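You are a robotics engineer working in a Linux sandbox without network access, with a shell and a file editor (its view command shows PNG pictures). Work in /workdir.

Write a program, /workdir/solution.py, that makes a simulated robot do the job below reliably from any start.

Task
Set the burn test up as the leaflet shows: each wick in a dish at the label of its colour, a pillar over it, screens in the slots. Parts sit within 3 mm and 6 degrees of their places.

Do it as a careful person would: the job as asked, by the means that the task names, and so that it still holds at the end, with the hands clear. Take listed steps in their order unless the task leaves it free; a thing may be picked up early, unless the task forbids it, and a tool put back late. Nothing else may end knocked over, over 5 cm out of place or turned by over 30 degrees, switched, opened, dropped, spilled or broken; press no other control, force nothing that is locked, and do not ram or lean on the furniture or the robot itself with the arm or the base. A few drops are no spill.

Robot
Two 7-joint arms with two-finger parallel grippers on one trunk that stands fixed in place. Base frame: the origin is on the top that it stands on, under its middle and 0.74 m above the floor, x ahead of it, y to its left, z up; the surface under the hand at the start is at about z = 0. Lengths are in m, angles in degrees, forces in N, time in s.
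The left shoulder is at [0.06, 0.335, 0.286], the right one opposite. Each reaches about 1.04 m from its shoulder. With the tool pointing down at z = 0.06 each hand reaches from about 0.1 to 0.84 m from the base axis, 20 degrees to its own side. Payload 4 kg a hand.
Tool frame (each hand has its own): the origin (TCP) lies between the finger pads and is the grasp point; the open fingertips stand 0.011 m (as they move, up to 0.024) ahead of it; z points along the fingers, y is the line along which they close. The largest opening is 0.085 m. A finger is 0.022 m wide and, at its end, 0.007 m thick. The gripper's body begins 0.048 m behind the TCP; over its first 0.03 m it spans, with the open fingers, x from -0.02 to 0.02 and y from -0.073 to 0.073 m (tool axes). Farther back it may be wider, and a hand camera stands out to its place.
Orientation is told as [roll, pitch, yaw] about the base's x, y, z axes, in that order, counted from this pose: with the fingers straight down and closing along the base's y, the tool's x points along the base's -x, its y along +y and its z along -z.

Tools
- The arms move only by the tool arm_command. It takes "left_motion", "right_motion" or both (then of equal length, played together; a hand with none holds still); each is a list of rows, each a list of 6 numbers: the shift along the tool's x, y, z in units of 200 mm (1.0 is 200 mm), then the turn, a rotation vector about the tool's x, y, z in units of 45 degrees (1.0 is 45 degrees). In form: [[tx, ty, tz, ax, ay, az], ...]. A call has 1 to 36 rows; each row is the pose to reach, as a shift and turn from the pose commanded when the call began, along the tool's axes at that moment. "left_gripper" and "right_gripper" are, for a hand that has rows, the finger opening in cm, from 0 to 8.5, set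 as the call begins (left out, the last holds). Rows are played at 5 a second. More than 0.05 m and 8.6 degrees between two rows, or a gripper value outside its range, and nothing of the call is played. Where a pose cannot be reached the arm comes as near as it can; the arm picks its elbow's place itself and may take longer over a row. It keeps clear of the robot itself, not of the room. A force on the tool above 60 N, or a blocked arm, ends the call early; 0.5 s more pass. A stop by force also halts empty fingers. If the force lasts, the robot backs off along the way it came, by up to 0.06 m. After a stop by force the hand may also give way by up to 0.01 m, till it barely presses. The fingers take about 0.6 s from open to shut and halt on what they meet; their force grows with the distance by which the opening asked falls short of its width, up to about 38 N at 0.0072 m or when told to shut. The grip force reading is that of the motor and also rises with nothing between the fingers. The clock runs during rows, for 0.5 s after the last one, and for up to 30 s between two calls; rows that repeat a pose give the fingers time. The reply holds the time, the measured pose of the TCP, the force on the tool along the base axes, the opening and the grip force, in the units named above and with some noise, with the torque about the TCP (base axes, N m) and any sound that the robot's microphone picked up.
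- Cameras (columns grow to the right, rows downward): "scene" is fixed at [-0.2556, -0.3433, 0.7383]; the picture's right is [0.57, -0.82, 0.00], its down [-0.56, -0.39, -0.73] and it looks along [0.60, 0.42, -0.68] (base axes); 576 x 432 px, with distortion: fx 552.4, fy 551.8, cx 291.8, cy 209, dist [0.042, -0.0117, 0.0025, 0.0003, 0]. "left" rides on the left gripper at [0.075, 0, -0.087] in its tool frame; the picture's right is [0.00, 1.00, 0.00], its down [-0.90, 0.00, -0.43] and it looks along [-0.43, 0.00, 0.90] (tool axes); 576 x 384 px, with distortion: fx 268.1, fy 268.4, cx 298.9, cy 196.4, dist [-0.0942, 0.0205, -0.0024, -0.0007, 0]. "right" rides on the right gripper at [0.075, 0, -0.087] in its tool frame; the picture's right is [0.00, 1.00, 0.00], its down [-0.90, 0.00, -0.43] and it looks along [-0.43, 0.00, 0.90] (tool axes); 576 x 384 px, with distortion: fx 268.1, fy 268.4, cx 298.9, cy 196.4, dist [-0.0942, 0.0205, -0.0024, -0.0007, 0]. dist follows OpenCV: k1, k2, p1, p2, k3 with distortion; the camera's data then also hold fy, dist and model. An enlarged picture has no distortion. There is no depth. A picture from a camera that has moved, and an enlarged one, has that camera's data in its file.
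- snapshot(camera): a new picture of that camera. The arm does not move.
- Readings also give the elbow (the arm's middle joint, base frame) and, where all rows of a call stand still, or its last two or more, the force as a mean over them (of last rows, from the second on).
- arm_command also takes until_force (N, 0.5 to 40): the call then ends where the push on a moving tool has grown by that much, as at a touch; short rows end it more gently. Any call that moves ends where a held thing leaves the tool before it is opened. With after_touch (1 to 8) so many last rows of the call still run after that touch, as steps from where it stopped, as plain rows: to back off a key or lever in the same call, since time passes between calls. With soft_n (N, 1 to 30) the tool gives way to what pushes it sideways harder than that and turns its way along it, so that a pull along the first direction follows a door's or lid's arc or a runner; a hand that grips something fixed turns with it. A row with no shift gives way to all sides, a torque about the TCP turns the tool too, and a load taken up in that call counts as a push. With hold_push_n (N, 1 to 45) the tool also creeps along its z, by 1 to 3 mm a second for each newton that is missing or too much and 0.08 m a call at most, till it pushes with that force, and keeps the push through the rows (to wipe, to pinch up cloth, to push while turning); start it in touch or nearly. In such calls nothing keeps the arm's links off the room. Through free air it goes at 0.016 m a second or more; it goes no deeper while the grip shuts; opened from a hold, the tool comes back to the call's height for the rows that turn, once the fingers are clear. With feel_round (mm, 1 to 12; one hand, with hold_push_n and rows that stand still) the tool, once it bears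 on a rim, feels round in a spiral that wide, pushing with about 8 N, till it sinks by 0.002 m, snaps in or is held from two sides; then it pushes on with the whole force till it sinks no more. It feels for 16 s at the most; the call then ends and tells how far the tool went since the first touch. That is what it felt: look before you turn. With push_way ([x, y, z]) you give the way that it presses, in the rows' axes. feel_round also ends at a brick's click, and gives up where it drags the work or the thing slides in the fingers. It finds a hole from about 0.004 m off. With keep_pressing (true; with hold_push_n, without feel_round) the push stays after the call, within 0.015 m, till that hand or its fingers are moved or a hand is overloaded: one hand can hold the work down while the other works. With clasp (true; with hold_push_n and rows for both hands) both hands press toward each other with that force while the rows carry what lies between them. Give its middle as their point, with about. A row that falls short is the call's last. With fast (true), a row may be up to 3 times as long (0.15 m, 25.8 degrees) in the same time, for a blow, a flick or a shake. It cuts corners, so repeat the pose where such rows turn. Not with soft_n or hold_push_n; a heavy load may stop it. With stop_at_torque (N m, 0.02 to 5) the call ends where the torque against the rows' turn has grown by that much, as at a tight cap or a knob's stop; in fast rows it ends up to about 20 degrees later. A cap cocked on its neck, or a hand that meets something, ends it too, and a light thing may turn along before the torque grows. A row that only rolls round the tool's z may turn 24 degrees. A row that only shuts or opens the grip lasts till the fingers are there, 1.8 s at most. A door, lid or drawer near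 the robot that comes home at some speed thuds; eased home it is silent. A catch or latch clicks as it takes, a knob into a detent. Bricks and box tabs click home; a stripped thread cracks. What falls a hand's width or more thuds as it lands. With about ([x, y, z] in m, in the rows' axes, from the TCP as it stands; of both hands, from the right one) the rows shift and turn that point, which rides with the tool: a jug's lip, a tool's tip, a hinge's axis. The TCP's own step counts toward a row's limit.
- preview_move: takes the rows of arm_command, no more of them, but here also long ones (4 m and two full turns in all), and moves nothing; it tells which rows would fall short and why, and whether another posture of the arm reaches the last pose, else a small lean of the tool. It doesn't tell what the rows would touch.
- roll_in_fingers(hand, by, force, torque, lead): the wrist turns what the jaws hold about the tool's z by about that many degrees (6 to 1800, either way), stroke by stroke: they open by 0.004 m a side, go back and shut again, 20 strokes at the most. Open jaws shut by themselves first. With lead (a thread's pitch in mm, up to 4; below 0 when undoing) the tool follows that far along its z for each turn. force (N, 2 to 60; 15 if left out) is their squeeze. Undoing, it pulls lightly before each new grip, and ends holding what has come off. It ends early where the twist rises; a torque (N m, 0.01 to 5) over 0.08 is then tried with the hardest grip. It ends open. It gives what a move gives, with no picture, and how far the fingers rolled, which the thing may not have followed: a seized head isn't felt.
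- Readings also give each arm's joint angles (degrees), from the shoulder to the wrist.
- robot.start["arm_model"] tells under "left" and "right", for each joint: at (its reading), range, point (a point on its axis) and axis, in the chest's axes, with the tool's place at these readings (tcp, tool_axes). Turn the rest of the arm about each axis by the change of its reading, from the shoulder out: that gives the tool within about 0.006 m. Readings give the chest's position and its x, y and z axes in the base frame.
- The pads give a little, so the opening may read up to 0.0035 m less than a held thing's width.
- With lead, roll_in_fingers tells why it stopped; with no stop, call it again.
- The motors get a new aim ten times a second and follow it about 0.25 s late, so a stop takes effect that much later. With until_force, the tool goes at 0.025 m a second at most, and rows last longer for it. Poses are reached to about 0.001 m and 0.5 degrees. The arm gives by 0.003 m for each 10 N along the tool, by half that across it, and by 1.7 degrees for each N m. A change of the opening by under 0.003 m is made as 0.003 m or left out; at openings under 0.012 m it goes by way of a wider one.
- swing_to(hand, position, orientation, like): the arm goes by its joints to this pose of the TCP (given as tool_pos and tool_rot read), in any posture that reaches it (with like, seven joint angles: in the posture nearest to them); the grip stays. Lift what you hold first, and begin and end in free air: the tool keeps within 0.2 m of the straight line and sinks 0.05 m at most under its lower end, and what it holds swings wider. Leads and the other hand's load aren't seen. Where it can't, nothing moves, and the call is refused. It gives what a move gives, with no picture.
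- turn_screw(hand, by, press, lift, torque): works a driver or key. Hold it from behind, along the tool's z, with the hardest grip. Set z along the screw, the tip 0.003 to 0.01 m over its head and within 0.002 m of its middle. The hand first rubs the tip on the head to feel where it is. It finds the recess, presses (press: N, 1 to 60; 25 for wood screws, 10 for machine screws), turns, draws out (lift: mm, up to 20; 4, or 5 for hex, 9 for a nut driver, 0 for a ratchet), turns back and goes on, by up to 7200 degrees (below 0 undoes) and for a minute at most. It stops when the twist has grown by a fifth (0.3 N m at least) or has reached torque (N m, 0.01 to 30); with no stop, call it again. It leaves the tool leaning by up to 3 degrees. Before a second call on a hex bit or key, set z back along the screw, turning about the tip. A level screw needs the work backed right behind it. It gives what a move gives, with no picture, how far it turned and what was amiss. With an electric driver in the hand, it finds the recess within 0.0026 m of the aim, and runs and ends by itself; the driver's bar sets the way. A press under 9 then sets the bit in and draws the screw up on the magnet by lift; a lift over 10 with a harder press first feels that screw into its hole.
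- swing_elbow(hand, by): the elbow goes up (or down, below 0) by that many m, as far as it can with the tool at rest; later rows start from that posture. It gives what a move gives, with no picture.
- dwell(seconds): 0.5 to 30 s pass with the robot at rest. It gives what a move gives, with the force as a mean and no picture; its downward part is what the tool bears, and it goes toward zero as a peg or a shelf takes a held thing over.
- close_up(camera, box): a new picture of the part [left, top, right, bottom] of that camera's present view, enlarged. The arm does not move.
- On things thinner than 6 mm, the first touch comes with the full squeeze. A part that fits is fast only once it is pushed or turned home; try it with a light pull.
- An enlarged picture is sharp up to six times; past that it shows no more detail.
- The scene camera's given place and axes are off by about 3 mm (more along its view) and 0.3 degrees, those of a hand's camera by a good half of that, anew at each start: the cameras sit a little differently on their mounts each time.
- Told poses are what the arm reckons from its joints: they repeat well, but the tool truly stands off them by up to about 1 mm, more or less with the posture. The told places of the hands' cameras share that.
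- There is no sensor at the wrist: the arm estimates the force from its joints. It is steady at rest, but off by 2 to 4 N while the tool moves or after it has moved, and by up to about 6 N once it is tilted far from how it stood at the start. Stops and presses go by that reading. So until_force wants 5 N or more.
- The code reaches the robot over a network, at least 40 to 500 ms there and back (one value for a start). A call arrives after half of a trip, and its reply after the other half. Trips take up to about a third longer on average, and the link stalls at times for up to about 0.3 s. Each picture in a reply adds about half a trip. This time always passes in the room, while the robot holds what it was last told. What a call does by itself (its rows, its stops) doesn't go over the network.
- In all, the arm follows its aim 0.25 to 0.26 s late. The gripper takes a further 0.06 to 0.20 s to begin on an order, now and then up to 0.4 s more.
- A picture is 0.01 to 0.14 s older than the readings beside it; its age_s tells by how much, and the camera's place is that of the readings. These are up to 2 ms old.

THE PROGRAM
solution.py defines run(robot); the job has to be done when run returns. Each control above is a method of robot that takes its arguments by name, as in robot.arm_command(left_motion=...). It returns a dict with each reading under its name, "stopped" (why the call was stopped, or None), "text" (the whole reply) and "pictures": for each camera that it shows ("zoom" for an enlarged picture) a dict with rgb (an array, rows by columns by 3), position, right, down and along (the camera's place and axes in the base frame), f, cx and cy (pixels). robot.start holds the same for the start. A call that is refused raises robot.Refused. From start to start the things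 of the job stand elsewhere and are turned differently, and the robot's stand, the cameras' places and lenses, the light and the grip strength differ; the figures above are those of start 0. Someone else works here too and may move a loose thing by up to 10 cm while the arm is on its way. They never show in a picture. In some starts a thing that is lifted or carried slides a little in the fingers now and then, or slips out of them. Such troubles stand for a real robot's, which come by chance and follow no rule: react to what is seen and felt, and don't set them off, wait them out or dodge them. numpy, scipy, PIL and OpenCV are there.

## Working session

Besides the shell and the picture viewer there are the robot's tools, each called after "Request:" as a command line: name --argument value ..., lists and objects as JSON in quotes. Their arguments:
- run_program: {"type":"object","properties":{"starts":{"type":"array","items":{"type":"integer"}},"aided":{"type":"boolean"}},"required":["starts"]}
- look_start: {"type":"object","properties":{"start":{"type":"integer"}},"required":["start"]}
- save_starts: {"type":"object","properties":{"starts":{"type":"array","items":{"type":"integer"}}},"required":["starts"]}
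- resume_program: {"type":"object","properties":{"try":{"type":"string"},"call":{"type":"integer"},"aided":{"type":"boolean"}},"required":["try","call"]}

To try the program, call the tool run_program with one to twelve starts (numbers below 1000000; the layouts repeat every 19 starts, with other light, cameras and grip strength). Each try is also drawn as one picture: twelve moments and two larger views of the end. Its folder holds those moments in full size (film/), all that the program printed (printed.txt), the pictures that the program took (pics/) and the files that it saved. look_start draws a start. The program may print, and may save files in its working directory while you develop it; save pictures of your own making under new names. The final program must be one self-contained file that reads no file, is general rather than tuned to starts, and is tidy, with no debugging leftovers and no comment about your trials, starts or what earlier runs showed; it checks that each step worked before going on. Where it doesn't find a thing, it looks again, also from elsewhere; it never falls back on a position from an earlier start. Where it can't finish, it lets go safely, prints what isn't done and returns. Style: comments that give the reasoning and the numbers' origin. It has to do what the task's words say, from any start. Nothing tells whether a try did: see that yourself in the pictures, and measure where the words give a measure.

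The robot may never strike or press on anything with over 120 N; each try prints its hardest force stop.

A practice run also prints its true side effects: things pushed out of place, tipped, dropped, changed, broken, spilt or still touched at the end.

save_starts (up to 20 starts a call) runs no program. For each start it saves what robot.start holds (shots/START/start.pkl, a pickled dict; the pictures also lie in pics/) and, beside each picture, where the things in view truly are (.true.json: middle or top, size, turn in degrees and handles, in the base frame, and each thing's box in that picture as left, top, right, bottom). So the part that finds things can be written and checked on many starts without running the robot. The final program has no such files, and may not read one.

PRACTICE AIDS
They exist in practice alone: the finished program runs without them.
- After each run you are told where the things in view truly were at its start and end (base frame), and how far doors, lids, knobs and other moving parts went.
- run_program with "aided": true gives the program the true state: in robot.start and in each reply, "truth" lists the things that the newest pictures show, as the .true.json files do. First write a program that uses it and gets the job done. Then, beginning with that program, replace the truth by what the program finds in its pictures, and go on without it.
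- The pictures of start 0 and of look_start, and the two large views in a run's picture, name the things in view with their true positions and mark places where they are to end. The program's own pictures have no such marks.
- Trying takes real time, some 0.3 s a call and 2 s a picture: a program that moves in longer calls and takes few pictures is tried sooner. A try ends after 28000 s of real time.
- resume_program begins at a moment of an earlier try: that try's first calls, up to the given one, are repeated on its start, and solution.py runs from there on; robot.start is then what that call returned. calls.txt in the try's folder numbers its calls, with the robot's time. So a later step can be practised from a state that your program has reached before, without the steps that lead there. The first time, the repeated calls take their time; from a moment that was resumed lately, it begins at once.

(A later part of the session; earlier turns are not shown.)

Request:
run_program --starts '[152,154,155,156,158,162,164,165,166,167,168,170]'

```text
start 152: the program ran to its end; ended at 849 s after 375 calls; force stops 0; side effects: none; picture: runs/038_start152/film.png
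truly, at the start (base frame, m): burn test slab middle [0.328, 0.17, 0.012], turned 177.0 degrees; drip dish middle [0.231, 0.321, 0.018], turned 84.0 degrees; red test wick middle [0.258, 0.494, 0.034], turned -123.0 degrees; test pillar middle [0.167, -0.122, 0.026], turned 101.0 degrees; drip dish middle [0.358, 0.323, 0.019], turned -77.0 degrees; green test wick middle [0.283, 0.426, 0.043], turned 118.0 degrees; test pillar middle [0.179, -0.195, 0.019], turned 84.0 degrees; drip dish middle [0.458, 0.315, 0.019], turned 89.0 degrees; blue test wick middle [0.378, 0.495, 0.008], turned 17.0 degrees; test pillar middle [0.318, -0.145, 0.035], turned -90.0 degrees; draught screen middle [0.384, -0.145, 0.057], turned -90.0 degrees; draught screen middle [0.449, -0.145, 0.057], turned -90.0 degrees; burn test leaflet middle [0.62, 0.099, 0.133], turned -92.0 degrees; green t-shirt middle [0.344, -0.393, 0.036], its own corners (two of the hem, then the upper outer ends) [[0.264, -0.39, 0.003], [0.339, -0.371, 0.002], [0.362, -0.493, 0.001], [0.284, -0.322, 0.003]], the middle of its top edge [0.437, -0.447, 0.002], 18% lying open; screen board middle [0.35, -0.145, 0.014], turned -90.0 degrees; dish board middle [0.349, 0.362, 0.005], turned -77.0 degrees
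truly, at the end (base frame, m): burn test slab middle [0.328, 0.17, 0.012], turned 177.0 degrees; drip dish middle [0.227, 0.168, 0.025], turned 172.0 degrees; red test wick middle [0.427, 0.157, 0.053], turned 178.0 degrees; test pillar middle [0.427, 0.157, 0.048], turned 158.0 degrees; drip dish middle [0.327, 0.162, 0.025], turned -80.0 degrees; green test wick middle [0.327, 0.162, 0.053], turned 55.0 degrees; test pillar middle [0.227, 0.167, 0.048], turned -8.0 degrees; drip dish middle [0.427, 0.157, 0.025], turned 71.0 degrees; blue test wick middle [0.227, 0.168, 0.053], turned -60.0 degrees; test pillar middle [0.327, 0.162, 0.048], turned -92.0 degrees; draught screen middle [0.377, 0.164, 0.057], turned -93.0 degrees; draught screen middle [0.275, 0.169, 0.056], turned -93.0 degrees; green t-shirt middle [0.344, -0.393, 0.036], its own corners (two of the hem, then the upper outer ends) [[0.264, -0.39, 0.003], [0.339, -0.371, 0.002], [0.362, -0.493, 0.001], [0.284, -0.322, 0.003]], the middle of its top edge [0.437, -0.447, 0.002], 18% lying open; dish board middle [0.349, 0.362, 0.005], turned -77.0 degrees; burn test leaflet middle [0.62, 0.099, 0.133], turned -92.0 degrees; screen board middle [0.35, -0.145, 0.014], turned -90.0 degrees
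849 The burn test is set up.

start 154: the program ran to its end; ended at 856 s after 369 calls; force stops 0; side effects: none; picture: runs/038_start154/film.png
truly, at the start (base frame, m): burn test slab middle [0.235, 0.026, 0.012], turned -10.0 degrees; drip dish middle [0.254, 0.324, 0.019], turned 130.0 degrees; red test wick middle [0.243, 0.442, 0.005], turned 31.0 degrees; test pillar middle [0.137, -0.151, 0.026], turned 150.0 degrees; drip dish middle [0.316, 0.235, 0.019], turned -93.0 degrees; green test wick middle [0.361, 0.406, 0.034], turned -165.0 degrees; test pillar middle [0.256, -0.242, 0.035], turned -90.0 degrees; drip dish middle [0.464, 0.253, 0.019], turned 97.0 degrees; blue test wick middle [0.456, 0.385, 0.043], turned 102.0 degrees; test pillar middle [0.314, -0.197, 0.035], turned -90.0 degrees; draught screen middle [0.38, -0.197, 0.057], turned -90.0 degrees; draught screen middle [0.445, -0.197, 0.057], turned -90.0 degrees; burn test leaflet middle [0.627, 0.051, 0.133], turned -90.0 degrees; green t-shirt middle [0.344, -0.443, 0.036], its own corners (two of the hem, then the upper outer ends) [[0.264, -0.44, 0.003], [0.34, -0.421, 0.002], [0.362, -0.543, 0.001], [0.285, -0.372, 0.003]], the middle of its top edge [0.438, -0.496, 0.002], 18% lying open; screen board middle [0.346, -0.197, 0.014], turned -90.0 degrees
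truly, at the end (base frame, m): burn test slab middle [0.235, 0.026, 0.012], turned -10.0 degrees; drip dish middle [0.236, 0.034, 0.025], turned 120.0 degrees; test pillar middle [0.334, 0.017, 0.048], turned 170.0 degrees; drip dish middle [0.138, 0.051, 0.025], turned -87.0 degrees; green test wick middle [0.236, 0.034, 0.053], turned 125.0 degrees; test pillar middle [0.138, 0.052, 0.048], turned -55.0 degrees; drip dish middle [0.335, 0.017, 0.025], turned 57.0 degrees; blue test wick middle [0.334, 0.017, 0.053], turned 31.0 degrees; test pillar middle [0.236, 0.034, 0.048], turned 36.0 degrees; draught screen middle [0.189, 0.038, 0.056], turned -100.0 degrees; draught screen middle [0.283, 0.021, 0.056], turned -100.0 degrees; yellow tea towel middle [0.332, 0.593, 0.021], its own corners [[0.427, 0.674, 0.001], [0.379, 0.586, 0.001], [0.383, 0.502, 0.001], [0.159, 0.649, 0.001]], 24% lying open; screen board middle [0.344, -0.197, 0.014], turned -90.0 degrees; dish board middle [0.344, 0.315, 0.005], turned -88.0 degrees; matchbox middle [0.162, 0.718, 0.008], turned -87.0 degrees
856 The burn test is set up.

start 155: the program ran to its end; ended at 773 s after 395 calls; force stops 0; side effects: none; picture: runs/038_start155/film.png
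truly, at the start (base frame, m): burn test slab middle [0.331, 0.073, 0.012], turned -20.0 degrees; drip dish middle [0.22, 0.278, 0.016], turned -114.0 degrees; red test wick middle [0.218, 0.427, 0.034], turned -144.0 degrees; test pillar middle [0.251, -0.095, 0.035], turned -94.0 degrees; drip dish middle [0.363, 0.34, 0.019], turned 72.0 degrees; green test wick middle [0.308, 0.406, 0.043], turned 41.0 degrees; test pillar middle [0.273, -0.216, 0.035], turned -171.0 degrees; drip dish middle [0.482, 0.337, 0.016], turned -120.0 degrees; blue test wick middle [0.515, 0.409, 0.005], turned 118.0 degrees; test pillar middle [0.305, -0.144, 0.035], turned -94.0 degrees; draught screen middle [0.371, -0.149, 0.057], turned -94.0 degrees; draught screen middle [0.436, -0.153, 0.057], turned -94.0 degrees; green t-shirt middle [0.344, -0.393, 0.036], its own corners (two of the hem, then the upper outer ends) [[0.264, -0.39, 0.003], [0.34, -0.371, 0.002], [0.362, -0.493, 0.001], [0.285, -0.322, 0.003]], the middle of its top edge [0.438, -0.446, 0.002], 18% lying open; burn test leaflet middle [0.629, 0.003, 0.133], turned -90.0 degrees; screen board middle [0.337, -0.146, 0.014], turned -94.0 degrees; dish board middle [0.351, 0.369, 0.005], turned -91.0 degrees
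truly, at the end (base frame, m): burn test slab middle [0.331, 0.073, 0.012], turned -20.0 degrees; drip dish middle [0.334, 0.081, 0.025], turned -115.0 degrees; test pillar middle [0.334, 0.081, 0.048], turned -69.0 degrees; drip dish middle [0.24, 0.115, 0.025], turned 127.0 degrees; green test wick middle [0.334, 0.081, 0.053], turned -9.0 degrees; test pillar middle [0.24, 0.116, 0.048], turned -116.0 degrees; drip dish middle [0.428, 0.047, 0.025], turned 145.0 degrees; blue test wick middle [0.427, 0.048, 0.053], turned 36.0 degrees; test pillar middle [0.428, 0.047, 0.048], turned -99.0 degrees; draught screen middle [0.377, 0.061, 0.056], turned -110.0 degrees; draught screen middle [0.286, 0.093, 0.057], turned -110.0 degrees; green t-shirt middle [0.344, -0.393, 0.036], its own corners (two of the hem, then the upper outer ends) [[0.264, -0.39, 0.003], [0.34, -0.371, 0.002], [0.362, -0.493, 0.001], [0.285, -0.322, 0.003]], the middle of its top edge [0.438, -0.446, 0.002], 18% lying open; burn test leaflet middle [0.629, 0.003, 0.133], turned -90.0 degrees; screen board middle [0.337, -0.146, 0.014], turned -94.0 degrees; dish board middle [0.351, 0.369, 0.005], turned -91.0 degrees
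338 A blue wick is askew.
773 The burn test is set up.

start 156: the program ran to its end; ended at 680 s after 352 calls; force stops 0; side effects: none; picture: runs/038_start156/film.png
truly, at the start (base frame, m): burn test slab middle [0.247, 0.166, 0.012], turned -161.0 degrees; drip dish middle [0.125, 0.419, 0.017], turned -170.0 degrees; red test wick middle [0.134, 0.505, 0.034], turned 155.0 degrees; test pillar middle [0.071, -0.081, 0.026], turned 30.0 degrees; drip dish middle [0.213, 0.368, 0.019], turned 121.0 degrees; green test wick middle [0.196, 0.491, 0.043], turned -176.0 degrees; test pillar middle [0.16, -0.14, 0.035], turned -90.0 degrees; drip dish middle [0.359, 0.32, 0.017], turned -136.0 degrees; blue test wick middle [0.364, 0.542, 0.005], turned 28.0 degrees; draught screen middle [0.284, -0.095, 0.057], turned -90.0 degrees; draught screen middle [0.349, -0.095, 0.057], turned -90.0 degrees; burn test leaflet middle [0.522, 0.17, 0.133], turned -89.0 degrees; green t-shirt middle [0.244, -0.343, 0.036], its own corners (two of the hem, then the upper outer ends) [[0.164, -0.34, 0.003], [0.24, -0.321, 0.002], [0.262, -0.443, 0.001], [0.185, -0.272, 0.003]], the middle of its top edge [0.338, -0.396, 0.002], 18% lying open; screen board middle [0.25, -0.095, 0.014], turned -90.0 degrees; dish board middle [0.253, 0.412, 0.005], turned -91.0 degrees
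truly, at the end (base frame, m): burn test slab middle [0.247, 0.166, 0.012], turned -161.0 degrees; drip dish middle [0.25, 0.158, 0.025], turned 45.0 degrees; test pillar middle [0.25, 0.158, 0.048], turned 79.0 degrees; drip dish middle [0.345, 0.19, 0.025], turned 155.0 degrees; green test wick middle [0.25, 0.158, 0.053], turned 100.0 degrees; test pillar middle [0.345, 0.19, 0.048], turned -41.0 degrees; drip dish middle [0.155, 0.126, 0.025], turned -159.0 degrees; blue test wick middle [0.156, 0.127, 0.053], turned 7.0 degrees; test pillar middle [0.155, 0.127, 0.048], turned -26.0 degrees; draught screen middle [0.294, 0.178, 0.056], turned -71.0 degrees; draught screen middle [0.201, 0.147, 0.057], turned -71.0 degrees; green t-shirt middle [0.244, -0.343, 0.036], its own corners (two of the hem, then the upper outer ends) [[0.164, -0.34, 0.003], [0.24, -0.321, 0.002], [0.262, -0.443, 0.001], [0.185, -0.272, 0.003]], the middle of its top edge [0.338, -0.396, 0.002], 18% lying open; burn test leaflet middle [0.522, 0.17, 0.133], turned -89.0 degrees; dish board middle [0.253, 0.412, 0.005], turned -91.0 degrees; screen board middle [0.25, -0.095, 0.014], turned -90.0 degrees
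680 The burn test is set up.

start 158: the program ran to its end; ended at 705 s after 381 calls; force stops 0; side effects: none; picture: runs/038_start158/film.png
truly, at the start (base frame, m): burn test slab middle [0.333, 0.209, 0.012], turned -23.0 degrees; drip dish middle [0.25, 0.412, 0.019], turned -81.0 degrees; red test wick middle [0.256, 0.587, 0.006], turned -174.0 degrees; test pillar middle [0.241, -0.015, 0.035], turned -98.0 degrees; drip dish middle [0.327, 0.447, 0.019], turned 92.0 degrees; green test wick middle [0.363, 0.538, 0.043], turned -141.0 degrees; test pillar middle [0.267, -0.127, 0.035], turned -51.0 degrees; drip dish middle [0.468, 0.429, 0.016], turned -79.0 degrees; blue test wick middle [0.431, 0.545, 0.043], turned 125.0 degrees; test pillar middle [0.292, -0.068, 0.035], turned -98.0 degrees; draught screen middle [0.358, -0.076, 0.057], turned -98.0 degrees; draught screen middle [0.422, -0.085, 0.057], turned -98.0 degrees; burn test leaflet middle [0.622, 0.206, 0.133], turned -87.0 degrees; screen board middle [0.324, -0.072, 0.014], turned -98.0 degrees; dish board middle [0.328, 0.464, 0.005], turned -81.0 degrees; green t-shirt middle [0.344, -0.293, 0.036], its own corners (two of the hem, then the upper outer ends) [[0.264, -0.29, 0.003], [0.339, -0.271, 0.002], [0.362, -0.393, 0.001], [0.285, -0.222, 0.003]], the middle of its top edge [0.438, -0.346, 0.002], 18% lying open
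truly, at the end (base frame, m): burn test slab middle [0.333, 0.209, 0.012], turned -23.0 degrees; drip dish middle [0.244, 0.255, 0.025], turned -86.0 degrees; test pillar middle [0.429, 0.178, 0.048], turned -60.0 degrees; drip dish middle [0.336, 0.217, 0.025], turned 39.0 degrees; green test wick middle [0.337, 0.217, 0.053], turned 169.0 degrees; test pillar middle [0.337, 0.216, 0.048], turned 1.0 degrees; drip dish middle [0.429, 0.178, 0.025], turned -37.0 degrees; blue test wick middle [0.429, 0.178, 0.053], turned 74.0 degrees; test pillar middle [0.244, 0.256, 0.048], turned -45.0 degrees; draught screen middle [0.379, 0.195, 0.056], turned -113.0 degrees; draught screen middle [0.289, 0.232, 0.057], turned -113.0 degrees; green t-shirt middle [0.344, -0.293, 0.036], its own corners (two of the hem, then the upper outer ends) [[0.264, -0.29, 0.003], [0.339, -0.271, 0.002], [0.362, -0.393, 0.001], [0.285, -0.222, 0.003]], the middle of its top edge [0.438, -0.346, 0.002], 18% lying open; burn test leaflet middle [0.622, 0.206, 0.133], turned -87.0 degrees; dish board middle [0.328, 0.464, 0.005], turned -81.0 degrees; screen board middle [0.324, -0.072, 0.014], turned -97.0 degrees
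231 A dish is askew.
705 The burn test is set up.

start 162: the program ran to its end; ended at 773 s after 374 calls; force stops 0; side effects: none; picture: runs/038_start162/film.png
truly, at the start (base frame, m): burn test slab middle [0.266, 0.184, 0.012], turned 20.0 degrees; drip dish middle [0.156, 0.375, 0.019], turned 134.0 degrees; red test wick middle [0.111, 0.483, 0.005], turned 54.0 degrees; test pillar middle [0.073, -0.099, 0.026], turned 62.0 degrees; drip dish middle [0.266, 0.418, 0.019], turned -7.0 degrees; green test wick middle [0.198, 0.506, 0.043], turned -94.0 degrees; test pillar middle [0.16, -0.14, 0.035], turned -90.0 degrees; drip dish middle [0.374, 0.405, 0.019], turned -121.0 degrees; blue test wick middle [0.36, 0.55, 0.005], turned 2.0 degrees; test pillar middle [0.218, -0.095, 0.035], turned -90.0 degrees; draught screen middle [0.284, -0.095, 0.057], turned -90.0 degrees; draught screen middle [0.349, -0.095, 0.057], turned -90.0 degrees; burn test leaflet middle [0.533, 0.131, 0.133], turned -90.0 degrees; green t-shirt middle [0.244, -0.343, 0.036], its own corners (two of the hem, then the upper outer ends) [[0.164, -0.34, 0.003], [0.24, -0.321, 0.002], [0.262, -0.443, 0.001], [0.185, -0.272, 0.003]], the middle of its top edge [0.338, -0.396, 0.002], 18% lying open; dish board middle [0.27, 0.431, 0.005], turned -96.0 degrees; screen board middle [0.25, -0.095, 0.014], turned -90.0 degrees
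truly, at the end (base frame, m): burn test slab middle [0.266, 0.184, 0.012], turned 20.0 degrees; drip dish middle [0.17, 0.157, 0.025], turned -175.0 degrees; test pillar middle [0.264, 0.192, 0.048], turned 112.0 degrees; drip dish middle [0.264, 0.192, 0.025], turned -62.0 degrees; green test wick middle [0.264, 0.192, 0.053], turned -180.0 degrees; test pillar middle [0.357, 0.227, 0.048], turned -40.0 degrees; drip dish middle [0.357, 0.227, 0.025], turned -161.0 degrees; blue test wick middle [0.357, 0.227, 0.053], turned -63.0 degrees; test pillar middle [0.17, 0.157, 0.048], turned -25.0 degrees; draught screen middle [0.313, 0.205, 0.057], turned -70.0 degrees; draught screen middle [0.219, 0.171, 0.057], turned -70.0 degrees; green t-shirt middle [0.244, -0.343, 0.036], its own corners (two of the hem, then the upper outer ends) [[0.164, -0.34, 0.003], [0.24, -0.321, 0.002], [0.262, -0.443, 0.001], [0.185, -0.272, 0.003]], the middle of its top edge [0.338, -0.396, 0.002], 18% lying open; burn test leaflet middle [0.533, 0.131, 0.133], turned -90.0 degrees; dish board middle [0.27, 0.431, 0.005], turned -96.0 degrees; screen board middle [0.249, -0.095, 0.014], turned -90.0 degrees
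773 The burn test is set up.

start 164: the program ran to its end; ended at 704 s after 367 calls; force stops 0; side effects: none; picture: runs/038_start164/film.png
truly, at the start (base frame, m): burn test slab middle [0.313, 0.108, 0.012], turned 92.0 degrees; drip dish middle [0.214, 0.344, 0.019], turned -172.0 degrees; red test wick middle [0.262, 0.485, 0.005], turned 1.0 degrees; test pillar middle [0.089, -0.098, 0.026], turned -116.0 degrees; drip dish middle [0.338, 0.322, 0.019], turned -86.0 degrees; green test wick middle [0.333, 0.407, 0.043], turned -86.0 degrees; test pillar middle [0.26, -0.19, 0.035], turned -90.0 degrees; drip dish middle [0.416, 0.355, 0.019], turned 85.0 degrees; blue test wick middle [0.399, 0.445, 0.043], turned 89.0 degrees; test pillar middle [0.318, -0.145, 0.035], turned -90.0 degrees; draught screen middle [0.384, -0.145, 0.057], turned -90.0 degrees; draught screen middle [0.449, -0.145, 0.057], turned -90.0 degrees; burn test leaflet middle [0.615, 0.183, 0.133], turned -87.0 degrees; green t-shirt middle [0.344, -0.393, 0.036], its own corners (two of the hem, then the upper outer ends) [[0.264, -0.39, 0.003], [0.339, -0.371, 0.002], [0.362, -0.493, 0.001], [0.284, -0.322, 0.003]], the middle of its top edge [0.437, -0.447, 0.002], 18% lying open; screen board middle [0.35, -0.145, 0.014], turned -90.0 degrees; dish board middle [0.336, 0.362, 0.005], turned -86.0 degrees
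truly, at the end (base frame, m): burn test slab middle [0.313, 0.108, 0.012], turned 92.0 degrees; drip dish middle [0.305, 0.108, 0.025], turned -98.0 degrees; test pillar middle [0.309, 0.008, 0.048], turned -88.0 degrees; drip dish middle [0.302, 0.208, 0.025], turned -84.0 degrees; green test wick middle [0.305, 0.108, 0.053], turned -147.0 degrees; test pillar middle [0.305, 0.108, 0.048], turned -56.0 degrees; drip dish middle [0.309, 0.008, 0.025], turned 26.0 degrees; blue test wick middle [0.302, 0.208, 0.053], turned 43.0 degrees; test pillar middle [0.302, 0.209, 0.048], turned -58.0 degrees; draught screen middle [0.308, 0.156, 0.056], turned -178.0 degrees; draught screen middle [0.312, 0.056, 0.056], turned -178.0 degrees; green t-shirt middle [0.344, -0.393, 0.036], its own corners (two of the hem, then the upper outer ends) [[0.264, -0.39, 0.003], [0.339, -0.371, 0.002], [0.362, -0.493, 0.001], [0.284, -0.322, 0.003]], the middle of its top edge [0.437, -0.447, 0.002], 18% lying open; screen board middle [0.349, -0.145, 0.014], turned -90.0 degrees; burn test leaflet middle [0.615, 0.183, 0.133], turned -87.0 degrees; dish board middle [0.336, 0.362, 0.005], turned -86.0 degrees
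704 The burn test is set up.

start 165: the program ran to its end; ended at 964 s after 466 calls; force stops 0; side effects: none; picture: runs/038_start165/film.png
truly, at the start (base frame, m): burn test slab middle [0.314, 0.212, 0.012], turned 174.0 degrees; drip dish middle [0.265, 0.425, 0.019], turned -90.0 degrees; red test wick middle [0.186, 0.501, 0.005], turned 82.0 degrees; test pillar middle [0.147, -0.045, 0.026], turned 60.0 degrees; drip dish middle [0.35, 0.425, 0.019], turned -90.0 degrees; green test wick middle [0.337, 0.591, 0.005], turned -5.0 degrees; test pillar middle [0.26, -0.09, 0.035], turned -90.0 degrees; drip dish middle [0.484, 0.44, 0.016], turned 152.0 degrees; blue test wick middle [0.469, 0.535, 0.043], turned -16.0 degrees; test pillar middle [0.318, -0.045, 0.035], turned -90.0 degrees; draught screen middle [0.384, -0.045, 0.057], turned -90.0 degrees; draught screen middle [0.449, -0.045, 0.057], turned -90.0 degrees; burn test leaflet middle [0.628, 0.156, 0.133], turned -91.0 degrees; dish board middle [0.35, 0.465, 0.005], turned -90.0 degrees; screen board middle [0.35, -0.045, 0.014], turned -90.0 degrees; green t-shirt middle [0.344, -0.293, 0.036], its own corners (two of the hem, then the upper outer ends) [[0.264, -0.29, 0.003], [0.339, -0.271, 0.002], [0.362, -0.393, 0.001], [0.285, -0.222, 0.003]], the middle of its top edge [0.438, -0.346, 0.002], 18% lying open
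truly, at the end (base frame, m): burn test slab middle [0.314, 0.212, 0.012], turned 174.0 degrees; drip dish middle [0.214, 0.214, 0.025], turned -36.0 degrees; test pillar middle [0.414, 0.194, 0.048], turned 99.0 degrees; drip dish middle [0.314, 0.204, 0.025], turned -126.0 degrees; green test wick middle [0.314, 0.204, 0.053], turned 169.0 degrees; test pillar middle [0.214, 0.215, 0.048], turned -66.0 degrees; drip dish middle [0.413, 0.194, 0.025], turned 128.0 degrees; blue test wick middle [0.215, 0.215, 0.053], turned -82.0 degrees; test pillar middle [0.314, 0.204, 0.048], turned -52.0 degrees; draught screen middle [0.361, 0.203, 0.056], turned -96.0 degrees; draught screen middle [0.264, 0.213, 0.057], turned -96.0 degrees; green t-shirt middle [0.344, -0.293, 0.036], its own corners (two of the hem, then the upper outer ends) [[0.264, -0.29, 0.003], [0.339, -0.271, 0.002], [0.362, -0.393, 0.001], [0.285, -0.222, 0.003]], the middle of its top edge [0.438, -0.346, 0.002], 18% lying open; burn test leaflet middle [0.628, 0.156, 0.133], turned -91.0 degrees; screen board middle [0.35, -0.045, 0.014], turned -90.0 degrees; dish board middle [0.35, 0.465, 0.005], turned -90.0 degrees
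403 Trouble: the left arm was stopped: stopped in row 6 (left hand): the held thing left the tool; the commanded pose is now the measured one
548 A red wick is askew.
964 The burn test is set up.

start 166: the program ran to its end; ended at 694 s after 364 calls; force stops 0; side effects: none; picture: runs/038_start166/film.png
truly, at the start (base frame, m): burn test slab middle [0.316, 0.161, 0.012], turned -20.0 degrees; drip dish middle [0.254, 0.393, 0.019], turned -131.0 degrees; red test wick middle [0.281, 0.484, 0.043], turned 91.0 degrees; test pillar middle [0.186, -0.088, 0.026], turned 15.0 degrees; drip dish middle [0.337, 0.375, 0.019], turned -91.0 degrees; green test wick middle [0.372, 0.436, 0.043], turned -163.0 degrees; test pillar middle [0.183, -0.146, 0.019], turned -91.0 degrees; drip dish middle [0.473, 0.367, 0.016], turned -63.0 degrees; blue test wick middle [0.43, 0.476, 0.043], turned 98.0 degrees; test pillar middle [0.318, -0.095, 0.035], turned -90.0 degrees; draught screen middle [0.384, -0.095, 0.057], turned -90.0 degrees; draught screen middle [0.449, -0.095, 0.057], turned -90.0 degrees; burn test leaflet middle [0.625, 0.17, 0.133], turned -89.0 degrees; green t-shirt middle [0.344, -0.343, 0.036], its own corners (two of the hem, then the upper outer ends) [[0.264, -0.34, 0.003], [0.34, -0.321, 0.002], [0.362, -0.443, 0.001], [0.285, -0.272, 0.003]], the middle of its top edge [0.438, -0.396, 0.002], 18% lying open; screen board middle [0.35, -0.095, 0.014], turned -90.0 degrees; dish board middle [0.338, 0.415, 0.005], turned -91.0 degrees
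truly, at the end (base frame, m): burn test slab middle [0.316, 0.161, 0.012], turned -20.0 degrees; drip dish middle [0.319, 0.168, 0.025], turned -151.0 degrees; red test wick middle [0.225, 0.202, 0.053], turned 29.0 degrees; test pillar middle [0.413, 0.134, 0.048], turned 55.0 degrees; drip dish middle [0.413, 0.134, 0.025], turned -142.0 degrees; green test wick middle [0.319, 0.168, 0.053], turned 148.0 degrees; test pillar middle [0.225, 0.202, 0.048], turned -121.0 degrees; drip dish middle [0.225, 0.202, 0.025], turned 128.0 degrees; blue test wick middle [0.413, 0.134, 0.053], turned 45.0 degrees; test pillar middle [0.319, 0.167, 0.048], turned -95.0 degrees; draught screen middle [0.367, 0.147, 0.056], turned -110.0 degrees; draught screen middle [0.268, 0.182, 0.056], turned -110.0 degrees; green t-shirt middle [0.344, -0.343, 0.036], its own corners (two of the hem, then the upper outer ends) [[0.264, -0.34, 0.003], [0.34, -0.321, 0.002], [0.362, -0.443, 0.001], [0.285, -0.272, 0.003]], the middle of its top edge [0.438, -0.396, 0.002], 18% lying open; burn test leaflet middle [0.625, 0.17, 0.133], turned -89.0 degrees; dish board middle [0.338, 0.415, 0.005], turned -91.0 degrees; screen board middle [0.347, -0.095, 0.014], turned -90.0 degrees
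694 The burn test is set up.

start 167: the program ran to its end; ended at 1140 s after 555 calls; force stops 0; side effects: none; picture: runs/038_start167/film.png
truly, at the start (base frame, m): burn test slab middle [0.252, 0.214, 0.012], turned -68.0 degrees; drip dish middle [0.269, 0.435, 0.019], turned -93.0 degrees; red test wick middle [0.28, 0.497, 0.043], turned 53.0 degrees; test pillar middle [0.185, -0.055, 0.019], turned -94.0 degrees; drip dish middle [0.354, 0.431, 0.019], turned -93.0 degrees; green test wick middle [0.403, 0.6, 0.005], turned 178.0 degrees; test pillar middle [0.256, -0.126, 0.035], turned -93.0 degrees; drip dish middle [0.467, 0.45, 0.019], turned 5.0 degrees; blue test wick middle [0.464, 0.514, 0.043], turned -72.0 degrees; test pillar middle [0.316, -0.084, 0.035], turned -93.0 degrees; draught screen middle [0.381, -0.087, 0.057], turned -93.0 degrees; draught screen middle [0.446, -0.09, 0.057], turned -93.0 degrees; screen board middle [0.348, -0.086, 0.014], turned -93.0 degrees; burn test leaflet middle [0.613, 0.189, 0.133], turned -91.0 degrees; green t-shirt middle [0.344, -0.293, 0.036], its own corners (two of the hem, then the upper outer ends) [[0.264, -0.29, 0.003], [0.339, -0.271, 0.002], [0.362, -0.393, 0.001], [0.284, -0.222, 0.003]], the middle of its top edge [0.437, -0.347, 0.002], 18% lying open; dish board middle [0.356, 0.471, 0.005], turned -93.0 degrees
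truly, at the end (base frame, m): burn test slab middle [0.252, 0.214, 0.012], turned -68.0 degrees; drip dish middle [0.223, 0.31, 0.025], turned -56.0 degrees; red test wick middle [0.223, 0.31, 0.053], turned 15.0 degrees; test pillar middle [0.222, 0.309, 0.048], turned -49.0 degrees; drip dish middle [0.26, 0.217, 0.025], turned -130.0 degrees; green test wick middle [0.26, 0.217, 0.053], turned -78.0 degrees; test pillar middle [0.298, 0.124, 0.048], turned -71.0 degrees; drip dish middle [0.297, 0.124, 0.025], turned -93.0 degrees; blue test wick middle [0.298, 0.124, 0.053], turned 163.0 degrees; test pillar middle [0.261, 0.217, 0.048], turned -40.0 degrees; draught screen middle [0.238, 0.262, 0.057], turned -158.0 degrees; draught screen middle [0.276, 0.167, 0.056], turned -158.0 degrees; green t-shirt middle [0.344, -0.293, 0.036], its own corners (two of the hem, then the upper outer ends) [[0.264, -0.29, 0.003], [0.339, -0.271, 0.002], [0.362, -0.393, 0.001], [0.284, -0.222, 0.003]], the middle of its top edge [0.437, -0.347, 0.002], 18% lying open; screen board middle [0.347, -0.086, 0.014], turned -93.0 degrees; dish board middle [0.356, 0.471, 0.005], turned -93.0 degrees; burn test leaflet middle [0.613, 0.189, 0.133], turned -91.0 degrees
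368 Trouble: the left arm was stopped: stopped in row 25 (left hand): the held thing left the tool; the commanded pose is now the measured one
801 A screen is not at its place.
801 Trouble: a part is missing
928 Trouble: the right arm was stopped: stopped in row 3 (right hand): the force on the tool changed by as much as was asked; the commanded pose now lies 
1140 The burn test is set up.

start 168: the program ran to its end; ended at 834 s after 422 calls; force stops 0; side effects: none; picture: runs/038_start168/film.png
truly, at the start (base frame, m): burn test slab middle [0.337, 0.202, 0.012], turned 170.0 degrees; drip dish middle [0.247, 0.323, 0.016], turned -87.0 degrees; red test wick middle [0.276, 0.43, 0.043], turned -54.0 degrees; test pillar middle [0.15, -0.062, 0.026], turned 108.0 degrees; drip dish middle [0.349, 0.354, 0.019], turned -52.0 degrees; green test wick middle [0.344, 0.486, 0.043], turned -177.0 degrees; test pillar middle [0.178, -0.167, 0.019], turned -95.0 degrees; drip dish middle [0.444, 0.397, 0.019], turned 171.0 degrees; blue test wick middle [0.468, 0.454, 0.043], turned -36.0 degrees; test pillar middle [0.316, -0.114, 0.035], turned -92.0 degrees; draught screen middle [0.382, -0.117, 0.057], turned -92.0 degrees; draught screen middle [0.447, -0.12, 0.057], turned -92.0 degrees; burn test leaflet middle [0.603, 0.195, 0.133], turned -89.0 degrees; screen board middle [0.348, -0.116, 0.014], turned -92.0 degrees; green t-shirt middle [0.344, -0.343, 0.036], its own corners (two of the hem, then the upper outer ends) [[0.264, -0.34, 0.003], [0.339, -0.321, 0.002], [0.362, -0.443, 0.001], [0.284, -0.272, 0.003]], the middle of its top edge [0.437, -0.397, 0.002], 18% lying open; dish board middle [0.35, 0.415, 0.005],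 turned -90.0 degrees
truly, at the end (base frame, m): burn test slab middle [0.337, 0.202, 0.012], turned 170.0 degrees; drip dish middle [0.237, 0.211, 0.025], turned -94.0 degrees; red test wick middle [0.434, 0.177, 0.053], turned -107.0 degrees; test pillar middle [0.434, 0.177, 0.048], turned 158.0 degrees; drip dish middle [0.336, 0.194, 0.025], turned -46.0 degrees; green test wick middle [0.336, 0.194, 0.053], turned 129.0 degrees; test pillar middle [0.236, 0.211, 0.048], turned 143.0 degrees; drip dish middle [0.435, 0.177, 0.025], turned 131.0 degrees; blue test wick middle [0.236, 0.211, 0.053], turned -103.0 degrees; test pillar middle [0.336, 0.194, 0.048], turned -87.0 degrees; draught screen middle [0.29, 0.207, 0.056], turned -100.0 degrees; draught screen middle [0.388, 0.19, 0.056], turned -100.0 degrees; green t-shirt middle [0.344, -0.343, 0.036], its own corners (two of the hem, then the upper outer ends) [[0.264, -0.34, 0.003], [0.339, -0.321, 0.002], [0.362, -0.443, 0.001], [0.284, -0.272, 0.003]], the middle of its top edge [0.437, -0.397, 0.002], 18% lying open; burn test leaflet middle [0.603, 0.195, 0.133], turned -89.0 degrees; dish board middle [0.35, 0.415, 0.005], turned -90.0 degrees; screen board middle [0.346, -0.116, 0.014], turned -92.0 degrees
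374 Trouble: the left arm was stopped: stopped in row 9 (left hand): the held thing left the tool; the commanded pose is now the measured one
834 The burn test is set up.

start 170: the program ran to its end; ended at 939 s after 390 calls; force stops 0; side effects: none; picture: runs/038_start170/film.png
truly, at the start (base frame, m): burn test slab middle [0.236, 0.119, 0.012], turned -125.0 degrees; drip dish middle [0.219, 0.33, 0.016], turned -2.0 degrees; red test wick middle [0.275, 0.392, 0.043], turned -104.0 degrees; test pillar middle [0.256, -0.12, 0.035], turned -88.0 degrees; drip dish middle [0.35, 0.325, 0.019], turned -90.0 degrees; green test wick middle [0.416, 0.419, 0.043], turned -1.0 degrees; test pillar middle [0.177, -0.222, 0.019], turned -88.0 degrees; drip dish middle [0.435, 0.325, 0.019], turned -90.0 degrees; blue test wick middle [0.514, 0.442, 0.005], turned -87.0 degrees; test pillar middle [0.291, -0.183, 0.035], turned -120.0 degrees; draught screen middle [0.381, -0.159, 0.057], turned -88.0 degrees; draught screen middle [0.446, -0.157, 0.057], turned -88.0 degrees; burn test leaflet middle [0.606, 0.155, 0.133], turned -86.0 degrees; green t-shirt middle [0.344, -0.393, 0.036], its own corners (two of the hem, then the upper outer ends) [[0.264, -0.39, 0.003], [0.339, -0.371, 0.002], [0.362, -0.493, 0.001], [0.284, -0.322, 0.003]], the middle of its top edge [0.437, -0.447, 0.002], 18% lying open; screen board middle [0.347, -0.161, 0.014], turned -88.0 degrees
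truly, at the end (base frame, m): burn test slab middle [0.236, 0.119, 0.012], turned -125.0 degrees; drip dish middle [0.243, 0.114, 0.025], turned 69.0 degrees; test pillar middle [0.187, 0.031, 0.048], turned -92.0 degrees; drip dish middle [0.3, 0.196, 0.025], turned -79.0 degrees; green test wick middle [0.244, 0.114, 0.053], turned -72.0 degrees; test pillar middle [0.301, 0.195, 0.048], turned -174.0 degrees; drip dish middle [0.186, 0.032, 0.025], turned -109.0 degrees; blue test wick middle [0.187, 0.031, 0.053], turned 46.0 degrees; test pillar middle [0.244, 0.113, 0.048], turned -35.0 degrees; draught screen middle [0.266, 0.156, 0.056], turned -35.0 degrees; draught screen middle [0.21, 0.074, 0.056], turned -35.0 degrees; yellow tea towel middle [0.332, 0.643, 0.021], its own corners [[0.427, 0.724, 0.001], [0.379, 0.636, 0.001], [0.384, 0.552, 0.001], [0.159, 0.699, 0.001]], 24% lying open; dish board middle [0.35, 0.365, 0.005], turned -90.0 degrees; burn test leaflet middle [0.606, 0.155, 0.133], turned -86.0 degrees; screen board middle [0.347, -0.161, 0.014], turned -88.0 degrees
939 The burn test is set up.
```

```bash
cd /workdir; awk '$1>720 && $1<1080' runs/038_start167/log.txt | cut -c1-175 | grep -av "swing#" | head -90
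```

```text
 720.9    mv#332 r [260.5 216.7  69.9] e [ 0.6 -0.3  1.2] 0.3deg F [-1.1 -0.6  0.8] gap 37.7 q [ 64  51 -12  73  11  57 -10] TOUCH
 720.9   lower -> -0.9
 722.7    mv#333 r [260.5 216.7  69.9] e [0. 0. 0.] 0.0deg F [-0.9 -0.5  0.5] gap 51.7 q [ 64  51 -12  73  11  57 -10] 
 725.0    mv#334 r [259.1 216.9 119. ] e [-1.3 -0.1 -0.9] 0.2deg F [ 0.2  0.7 -2.1] gap 51.7 q [ 64  47 -12  71  10  63 -10] 
 727.0    mv#335 r [259.1 216.9 119. ] e [-1.3 -0.1 -0.9] 0.2deg F [ 0.2  0.7 -2.1] gap 85.3 q [ 64  47 -12  71  10  63 -10] 
 727.0 INSPECT ['pillar']
 728.2    mv#336 r [259.3 216.6 159.5] e [-1.1 -0.4 -0.5] 0.2deg F [-0.8  1.6 -2.2] gap 85.3 q [ 64  45 -13  68  10  68  -9] 
 740.8   slab v123 0.90 n764 [ 0.  -0.  -0.1] 0.01deg
 740.8   fit v124 pillar 0.74 moved [ 0.8 -0.5 -0. ] 0.1deg  CHECK n3
 740.8 PLAN screen right lean 0 tilt 2 cost 0.4 [446.5 -90.8  55.1] -> [274.3 168.8  56.5] 
 753.5    mv#347 r [443.9 -91.4 146.2] e [-0.  -0.3 -0.4] 0.4deg F [ 0.   0.6 -1.4] gap 85.3 q [ 32  29  -1 101   1  49  54] 
 753.5   fit v129 screen 0.83 moved [ 0.2 -0.5 -0.3] 0.3deg 
 755.5    mv#349 r [444.  -91.3 146.4] e [-0.4  0.1  0.1] 0.2deg F [-0.2  0.7 -3.1] gap 18.1 q [ 32  29  -1 101   1  49  54] 
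 758.4    mv#350 r [445.2 -91.9  96.1] e [-0.5 -0.5 -0.2] 0.2deg F [-0.2  0.9 -1.6] gap 17.6 q [ 32  34  -1 104   2  42  54] 
 760.4    mv#351 r [445.4 -91.8  96.3] e [-0.3 -0.4 -0. ] 0.2deg F [ 0.4  1.  -1.6] gap 2.8 q [ 32  34  -1 104   2  41  54] 
 767.4    mv#352 r [274.3 168.8 193.2] e [ 0.   0.  -0.8] 0.4deg F [-0.3  2.4 -2.4] gap 2.8 q [ 74  37  13  76  -8  68 -38] 
 767.4   fit v130 screen 0.85 moved [ -2.7  -0.6 -17.4] 0.7deg  HELD
 767.4   slab v130 0.85 n289 [-0.2 -0.2 -0.1] 0.01deg
 770.9    mv#354 r [294.9 177.1 140.6] e [0.4 0.2 0.1] 0.2deg F [ 0.3  1.5 -2.6] gap 2.8 q [ 65  49   9  63 -14  79 -33] 
 770.9   fit v131 screen 0.66 moved [-0.  -0.1  0.2] 0.4deg  HELD
 770.9   slab v131 0.80 n216 [-0.2 -0.3 -0.1] 0.05deg
 772.3    mv#356 r [294.7 176.8 140.5] e [-0.2  0.1  0.3] 0.4deg F [-0.3  1.5 -2.6] gap 2.8 q [ 65  49   9  63 -14  79 -33] 
 774.7    mv#357 r [294.6 176.8 128.3] e [-0.3  0.1 -0.8] 0.4deg F [ 0.3  0.3 -3.7] gap 2.8 q [ 65  50   9  64 -14  77 -32] 
 774.7   lower -> -3.1
 778.7    mv#358 r [279.3 170.2 123.9] e [-0.  -0.2  0. ] 0.3deg F [ 0.7  0.2 -0.4] gap 2.8 q [ 73  42  12  80 -10  60 -37] 
 781.1    mv#359 r [279.1 170.9 118.6] e [-0.2  0.5  5.7] 0.3deg F [-0.1  0.3 -0.6] gap 2.8 q [ 73  43  12  80 -10  59 -37] TOUCH
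 781.1   lower -> 3.7
 782.8    mv#360 r [279.1 170.9 118.6] e [0. 0. 0.] 0.0deg F [ 0.2  0.7 -1.3] gap 18.1 q [ 73  43  12  80 -10  59 -37] 
 784.4    mv#361 r [279.7 170.7 168.1] e [ 0.2 -0.6 -0.5] 0.1deg F [-0.4  3.  -2.5] gap 18.1 q [ 73  39  12  76  -9  66 -38] 
 786.6    mv#362 r [279.8 170.7 168.2] e [ 0.3 -0.6 -0.4] 0.0deg F [-0.4  3.  -2.2] gap 85.3 q [ 73  39  12  76  -9  66 -38] 
 786.6 INSPECT ['screen']
 801.3   slab v132 0.81 n604 [ 0.1  0.1 -0.1] 0.03deg
 801.3   fit v133 screen 0.39 moved [-3.4  0.8  5.7] 8.6deg  CHECK n3
 801.3 PRINT A screen is not at its place.
 801.3 PRINT Trouble: a part is missing
 842.8   strays screen []
 842.8 GATHER [('screen', [381.0, -88.0, 55.0], 2)]
 842.8 INSPECT ['pillar', 'pillar', 'pillar']
 872.3   slab v150 0.74 n770 [ 0.2 -0.1  0.1] 0.02deg
 872.3   fit v151 pillar 0.77 moved [ 0.2 -0.3 -0.5] 0.1deg  CHECK n3
 872.3   fit v152 pillar 0.69 moved [ 0.9 -0.6 -0.1] 0.1deg  CHECK n3
 872.3   fit v153 pillar 0.67 moved [ 1.1 -0.4  0. ] 0.2deg  CHECK n3
 872.3 SURVEY [('screen', [381.0, -88.0, 55.0], 2)]
 872.3 PLAN screen right lean 0 tilt 2 cost 0.4 [380.9 -87.5  54.9] -> [274.3 168.8  56.5] 
 883.0    mv#419 r [377.7 -87.1 146.4] e [-0.3  0.3  0.1] 0.3deg F [0.7 2.8 0.1] gap 85.3 q [ 38  23   0 111   1  45  48] 
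 883.0   fit v162 screen 0.86 moved [ 0.2 -0.8 -0. ] 0.5deg 
 884.9    mv#421 r [378.6 -87.8 146.9] e [-0.3  0.6  0.6] 0.1deg F [-0.6  2.6 -0.9] gap 18.1 q [ 38  23   0 110   1  45  49] 
 887.8    mv#422 r [379.6 -87.7  96.1] e [-0.5  0.6 -0.3] 0.1deg F [ 0.5  1.3 -1.2] gap 17.6 q [ 38  29   0 114   2  37  48] 
 889.8    mv#423 r [379.7 -87.6  96.3] e [-0.4  0.7 -0.1] 0.2deg F [ 1.2  1.2 -1. ] gap 2.8 q [ 38  29   0 114   2  36  48] 
 896.6    mv#424 r [273.9 168.9 193.9] e [-0.4  0.1 -0.1] 0.2deg F [ 0.4  1.9 -1.7] gap 2.8 q [ 73  37  12  76  -7  68 -39] 
 896.6   fit v163 screen 0.72 moved [0.4 0.8 0.1] 0.6deg  HELD
 896.6   slab v163 0.84 n283 [-0.4 -0.3 -0. ] 0.03deg
 900.7    mv#426 r [285.6 172.9 139.4] e [-2.9 -1.6 15.3] 2.0deg F [ 1.1  0.  -3.6] gap 2.8 q [ 66  47   8  68 -12  74 -34] TOUCH
 918.2    mv#427 r [378.9 -87.5 115.4] e [-0.9  0.9 -0.6] 0.6deg F [ 0.7  1.4 -2.5] gap 2.8 q [ 37  26  -1 113   3  39  47] 
 922.3    mv#428 r [379.2 -87.2  96.4] e [-0.6  1.2  1.8] 0.6deg F [ 0.4  2.2 -0.3] gap 2.8 q [ 37  28  -1 114   3  35  46] TOUCH
 922.3   lower -> 0.4
 924.1    mv#429 r [379.2 -87.2  96.4] e [0. 0. 0.] 0.0deg F [ 0.4  2.3 -0.8] gap 18.1 q [ 37  28  -1 114   3  35  46] 
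 925.8    mv#430 r [377.9 -87.9 146. ] e [ 0.7 -0.5 -0.4] 0.0deg F [ 1.5  1.2 -0.7] gap 18.1 q [ 37  23  -2 111   3  44  47] 
 928.0    mv#431 r [377.9 -87.9 146.7] e [ 0.7 -0.5  0.3] 0.0deg F [ 1.4  0.9 -1. ] gap 85.3 q [ 37  23  -2 111   3  44  47] 
 928.0 PRINT Trouble: the right arm was stopped: stopped in row 3 (right hand): the force on the tool changed by as much as was asked; the commanded pose now lies on the row's
 967.9 GATHER [('screen', [380.0, -87.0, 56.0], 3), ('screen', [271.0, 170.0, 63.0], 12)]
 967.9 INSPECT ['pillar', 'pillar', 'pillar']
 991.1   slab v176 0.76 n771 [ 0.2 -0.2  0.2] 0.01deg
 991.1   fit v177 pillar 0.81 moved [ 0.3 -0.4 -0.2] 0.2deg  CHECK n3
 991.1   fit v178 pillar 0.72 moved [ 0.9 -0.5  0. ] 0.2deg  CHECK n3
 991.1   fit v179 pillar 0.68 moved [ 1.1 -0.3  0.1] 0.2deg  CHECK n3
 991.1 SURVEY [('screen', [380.0, -87.0, 56.0], 3), ('screen', [271.0, 170.0, 63.0], 12)]
 991.1 PLAN screen right lean 0 tilt 3 cost 0.4 [379.6 -87.   56.1] -> [237.  261.6  56.5] 
1002.1    mv#479 r [373.8 -86.7 147.3] e [-0.4  0.  -0.2] 0.3deg F [ 0.6  1.5 -0.3] gap 85.3 q [ 39  22  -1 112   4  43  44] 
1002.1   fit v188 screen 0.87 moved [ 0.5 -0.3 -1.2] 0.2deg 
1004.0    mv#481 r [374.9 -87.5 146.3] e [ 0.5 -0.3  0. ] 0.3deg F [ 0.2  1.7 -0.7] gap 18.1 q [ 38  22  -2 112   4  43  45] 
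1006.8    mv#482 r [378.1 -87.3  96.4] e [ 0.6 -0.   0. ] 0.3deg F [-1.2  1.7  0.2] gap 18.1 q [ 38  28  -1 115   5  34  44] 
1008.7    mv#483 r [377.8 -87.4  96.4] e [ 0.3 -0.1  0. ] 0.4deg F [-1.4  1.8  0.3] gap 2.8 q [ 38  28  -1 115   5  34  44] 
1016.3    mv#484 r [236.9 261.1 249.6] e [-0.1 -0.5  0.6] 0.2deg F [ 1.7  2.1 -2.6] gap 2.8 q [ 76  46   7  47  -5  87 -49] 
1016.3   fit v189 screen 0.88 moved [0.3 0.1 0.1] 0.3deg  HELD
1016.3   slab v189 0.71 n302 [-0.3  0.4 -0. ] 0.02deg
1022.6    mv#486 r [251.1 267.  123.9] e [ 0.2 -0.1 -0.5] 0.1deg F [ 1.2  2.9 -2.6] gap 2.8 q [ 69  60   3  44 -11  85 -44] 
1022.6   fit v190 screen 0.77 moved [ 0.1  0.  -0.1] 0.2deg  HELD
1022.6   slab v190 0.54 n212 [-0.5  0.1  0.1] 0.01deg
1024.0    mv#488 r [251.4 266.8 124.6] e [ 0.5 -0.1  0. ] 0.2deg F [ 0.9  1.5 -1.9] gap 2.8 q [ 69  60   3  43 -11  86 -43] 
1026.4    mv#489 r [251.  266.9 113.8] e [0.1 0.  0.3] 0.2deg F [ 1.1  1.8 -2.4] gap 2.8 q [ 69  60   2  44 -11  84 -43] 
1026.4   lower -> -1.7
1030.4    mv#490 r [237.9 261.5 107. ] e [-0.6 -0.4 -0.1] 0.5deg F [-0.6  3.1 -1.8] gap 2.8 q [ 77  52   8  62  -8  66 -46] 
1032.7    mv#491 r [237.6 261.9  97.1] e [-0.9  0.   0.8] 0.4deg F [-2.7  1.2  1.1] gap 2.8 q [ 77  53   8  62  -7  66 -46] 
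1032.7   lower -> -1.0
1034.5    mv#492 r [238.8 261.2  96.3] e [ 0.3 -0.7  0. ] 0.1deg F [ 1.   2.  -1.6] gap 18.1 q [ 77  53   8  63  -7  65 -46] 
1036.2    mv#493 r [238.9 261.8 146.7] e [ 0.4 -0.2  0.4] 0.1deg F [ 1.5  1.6 -3. ] gap 18.1 q [ 77  50   8  59  -7  71 -47] 
1038.4    mv#494 r [238.8 261.8 146.4] e [ 0.3 -0.2  0.1] 0.1deg F [ 1.5  1.5 -3. ] gap 84.8 q [ 77  50   8  59  -7  71 -47] 
1038.4 INSPECT ['screen']
1039.4    mv#495 r [238.6 261.  160. ] e [ 0.1 -1.   0. ] 0.1deg F [-0.9  2.7 -1. ] gap 84.8 q [ 77  49   8  58  -6  73 -47] 
```

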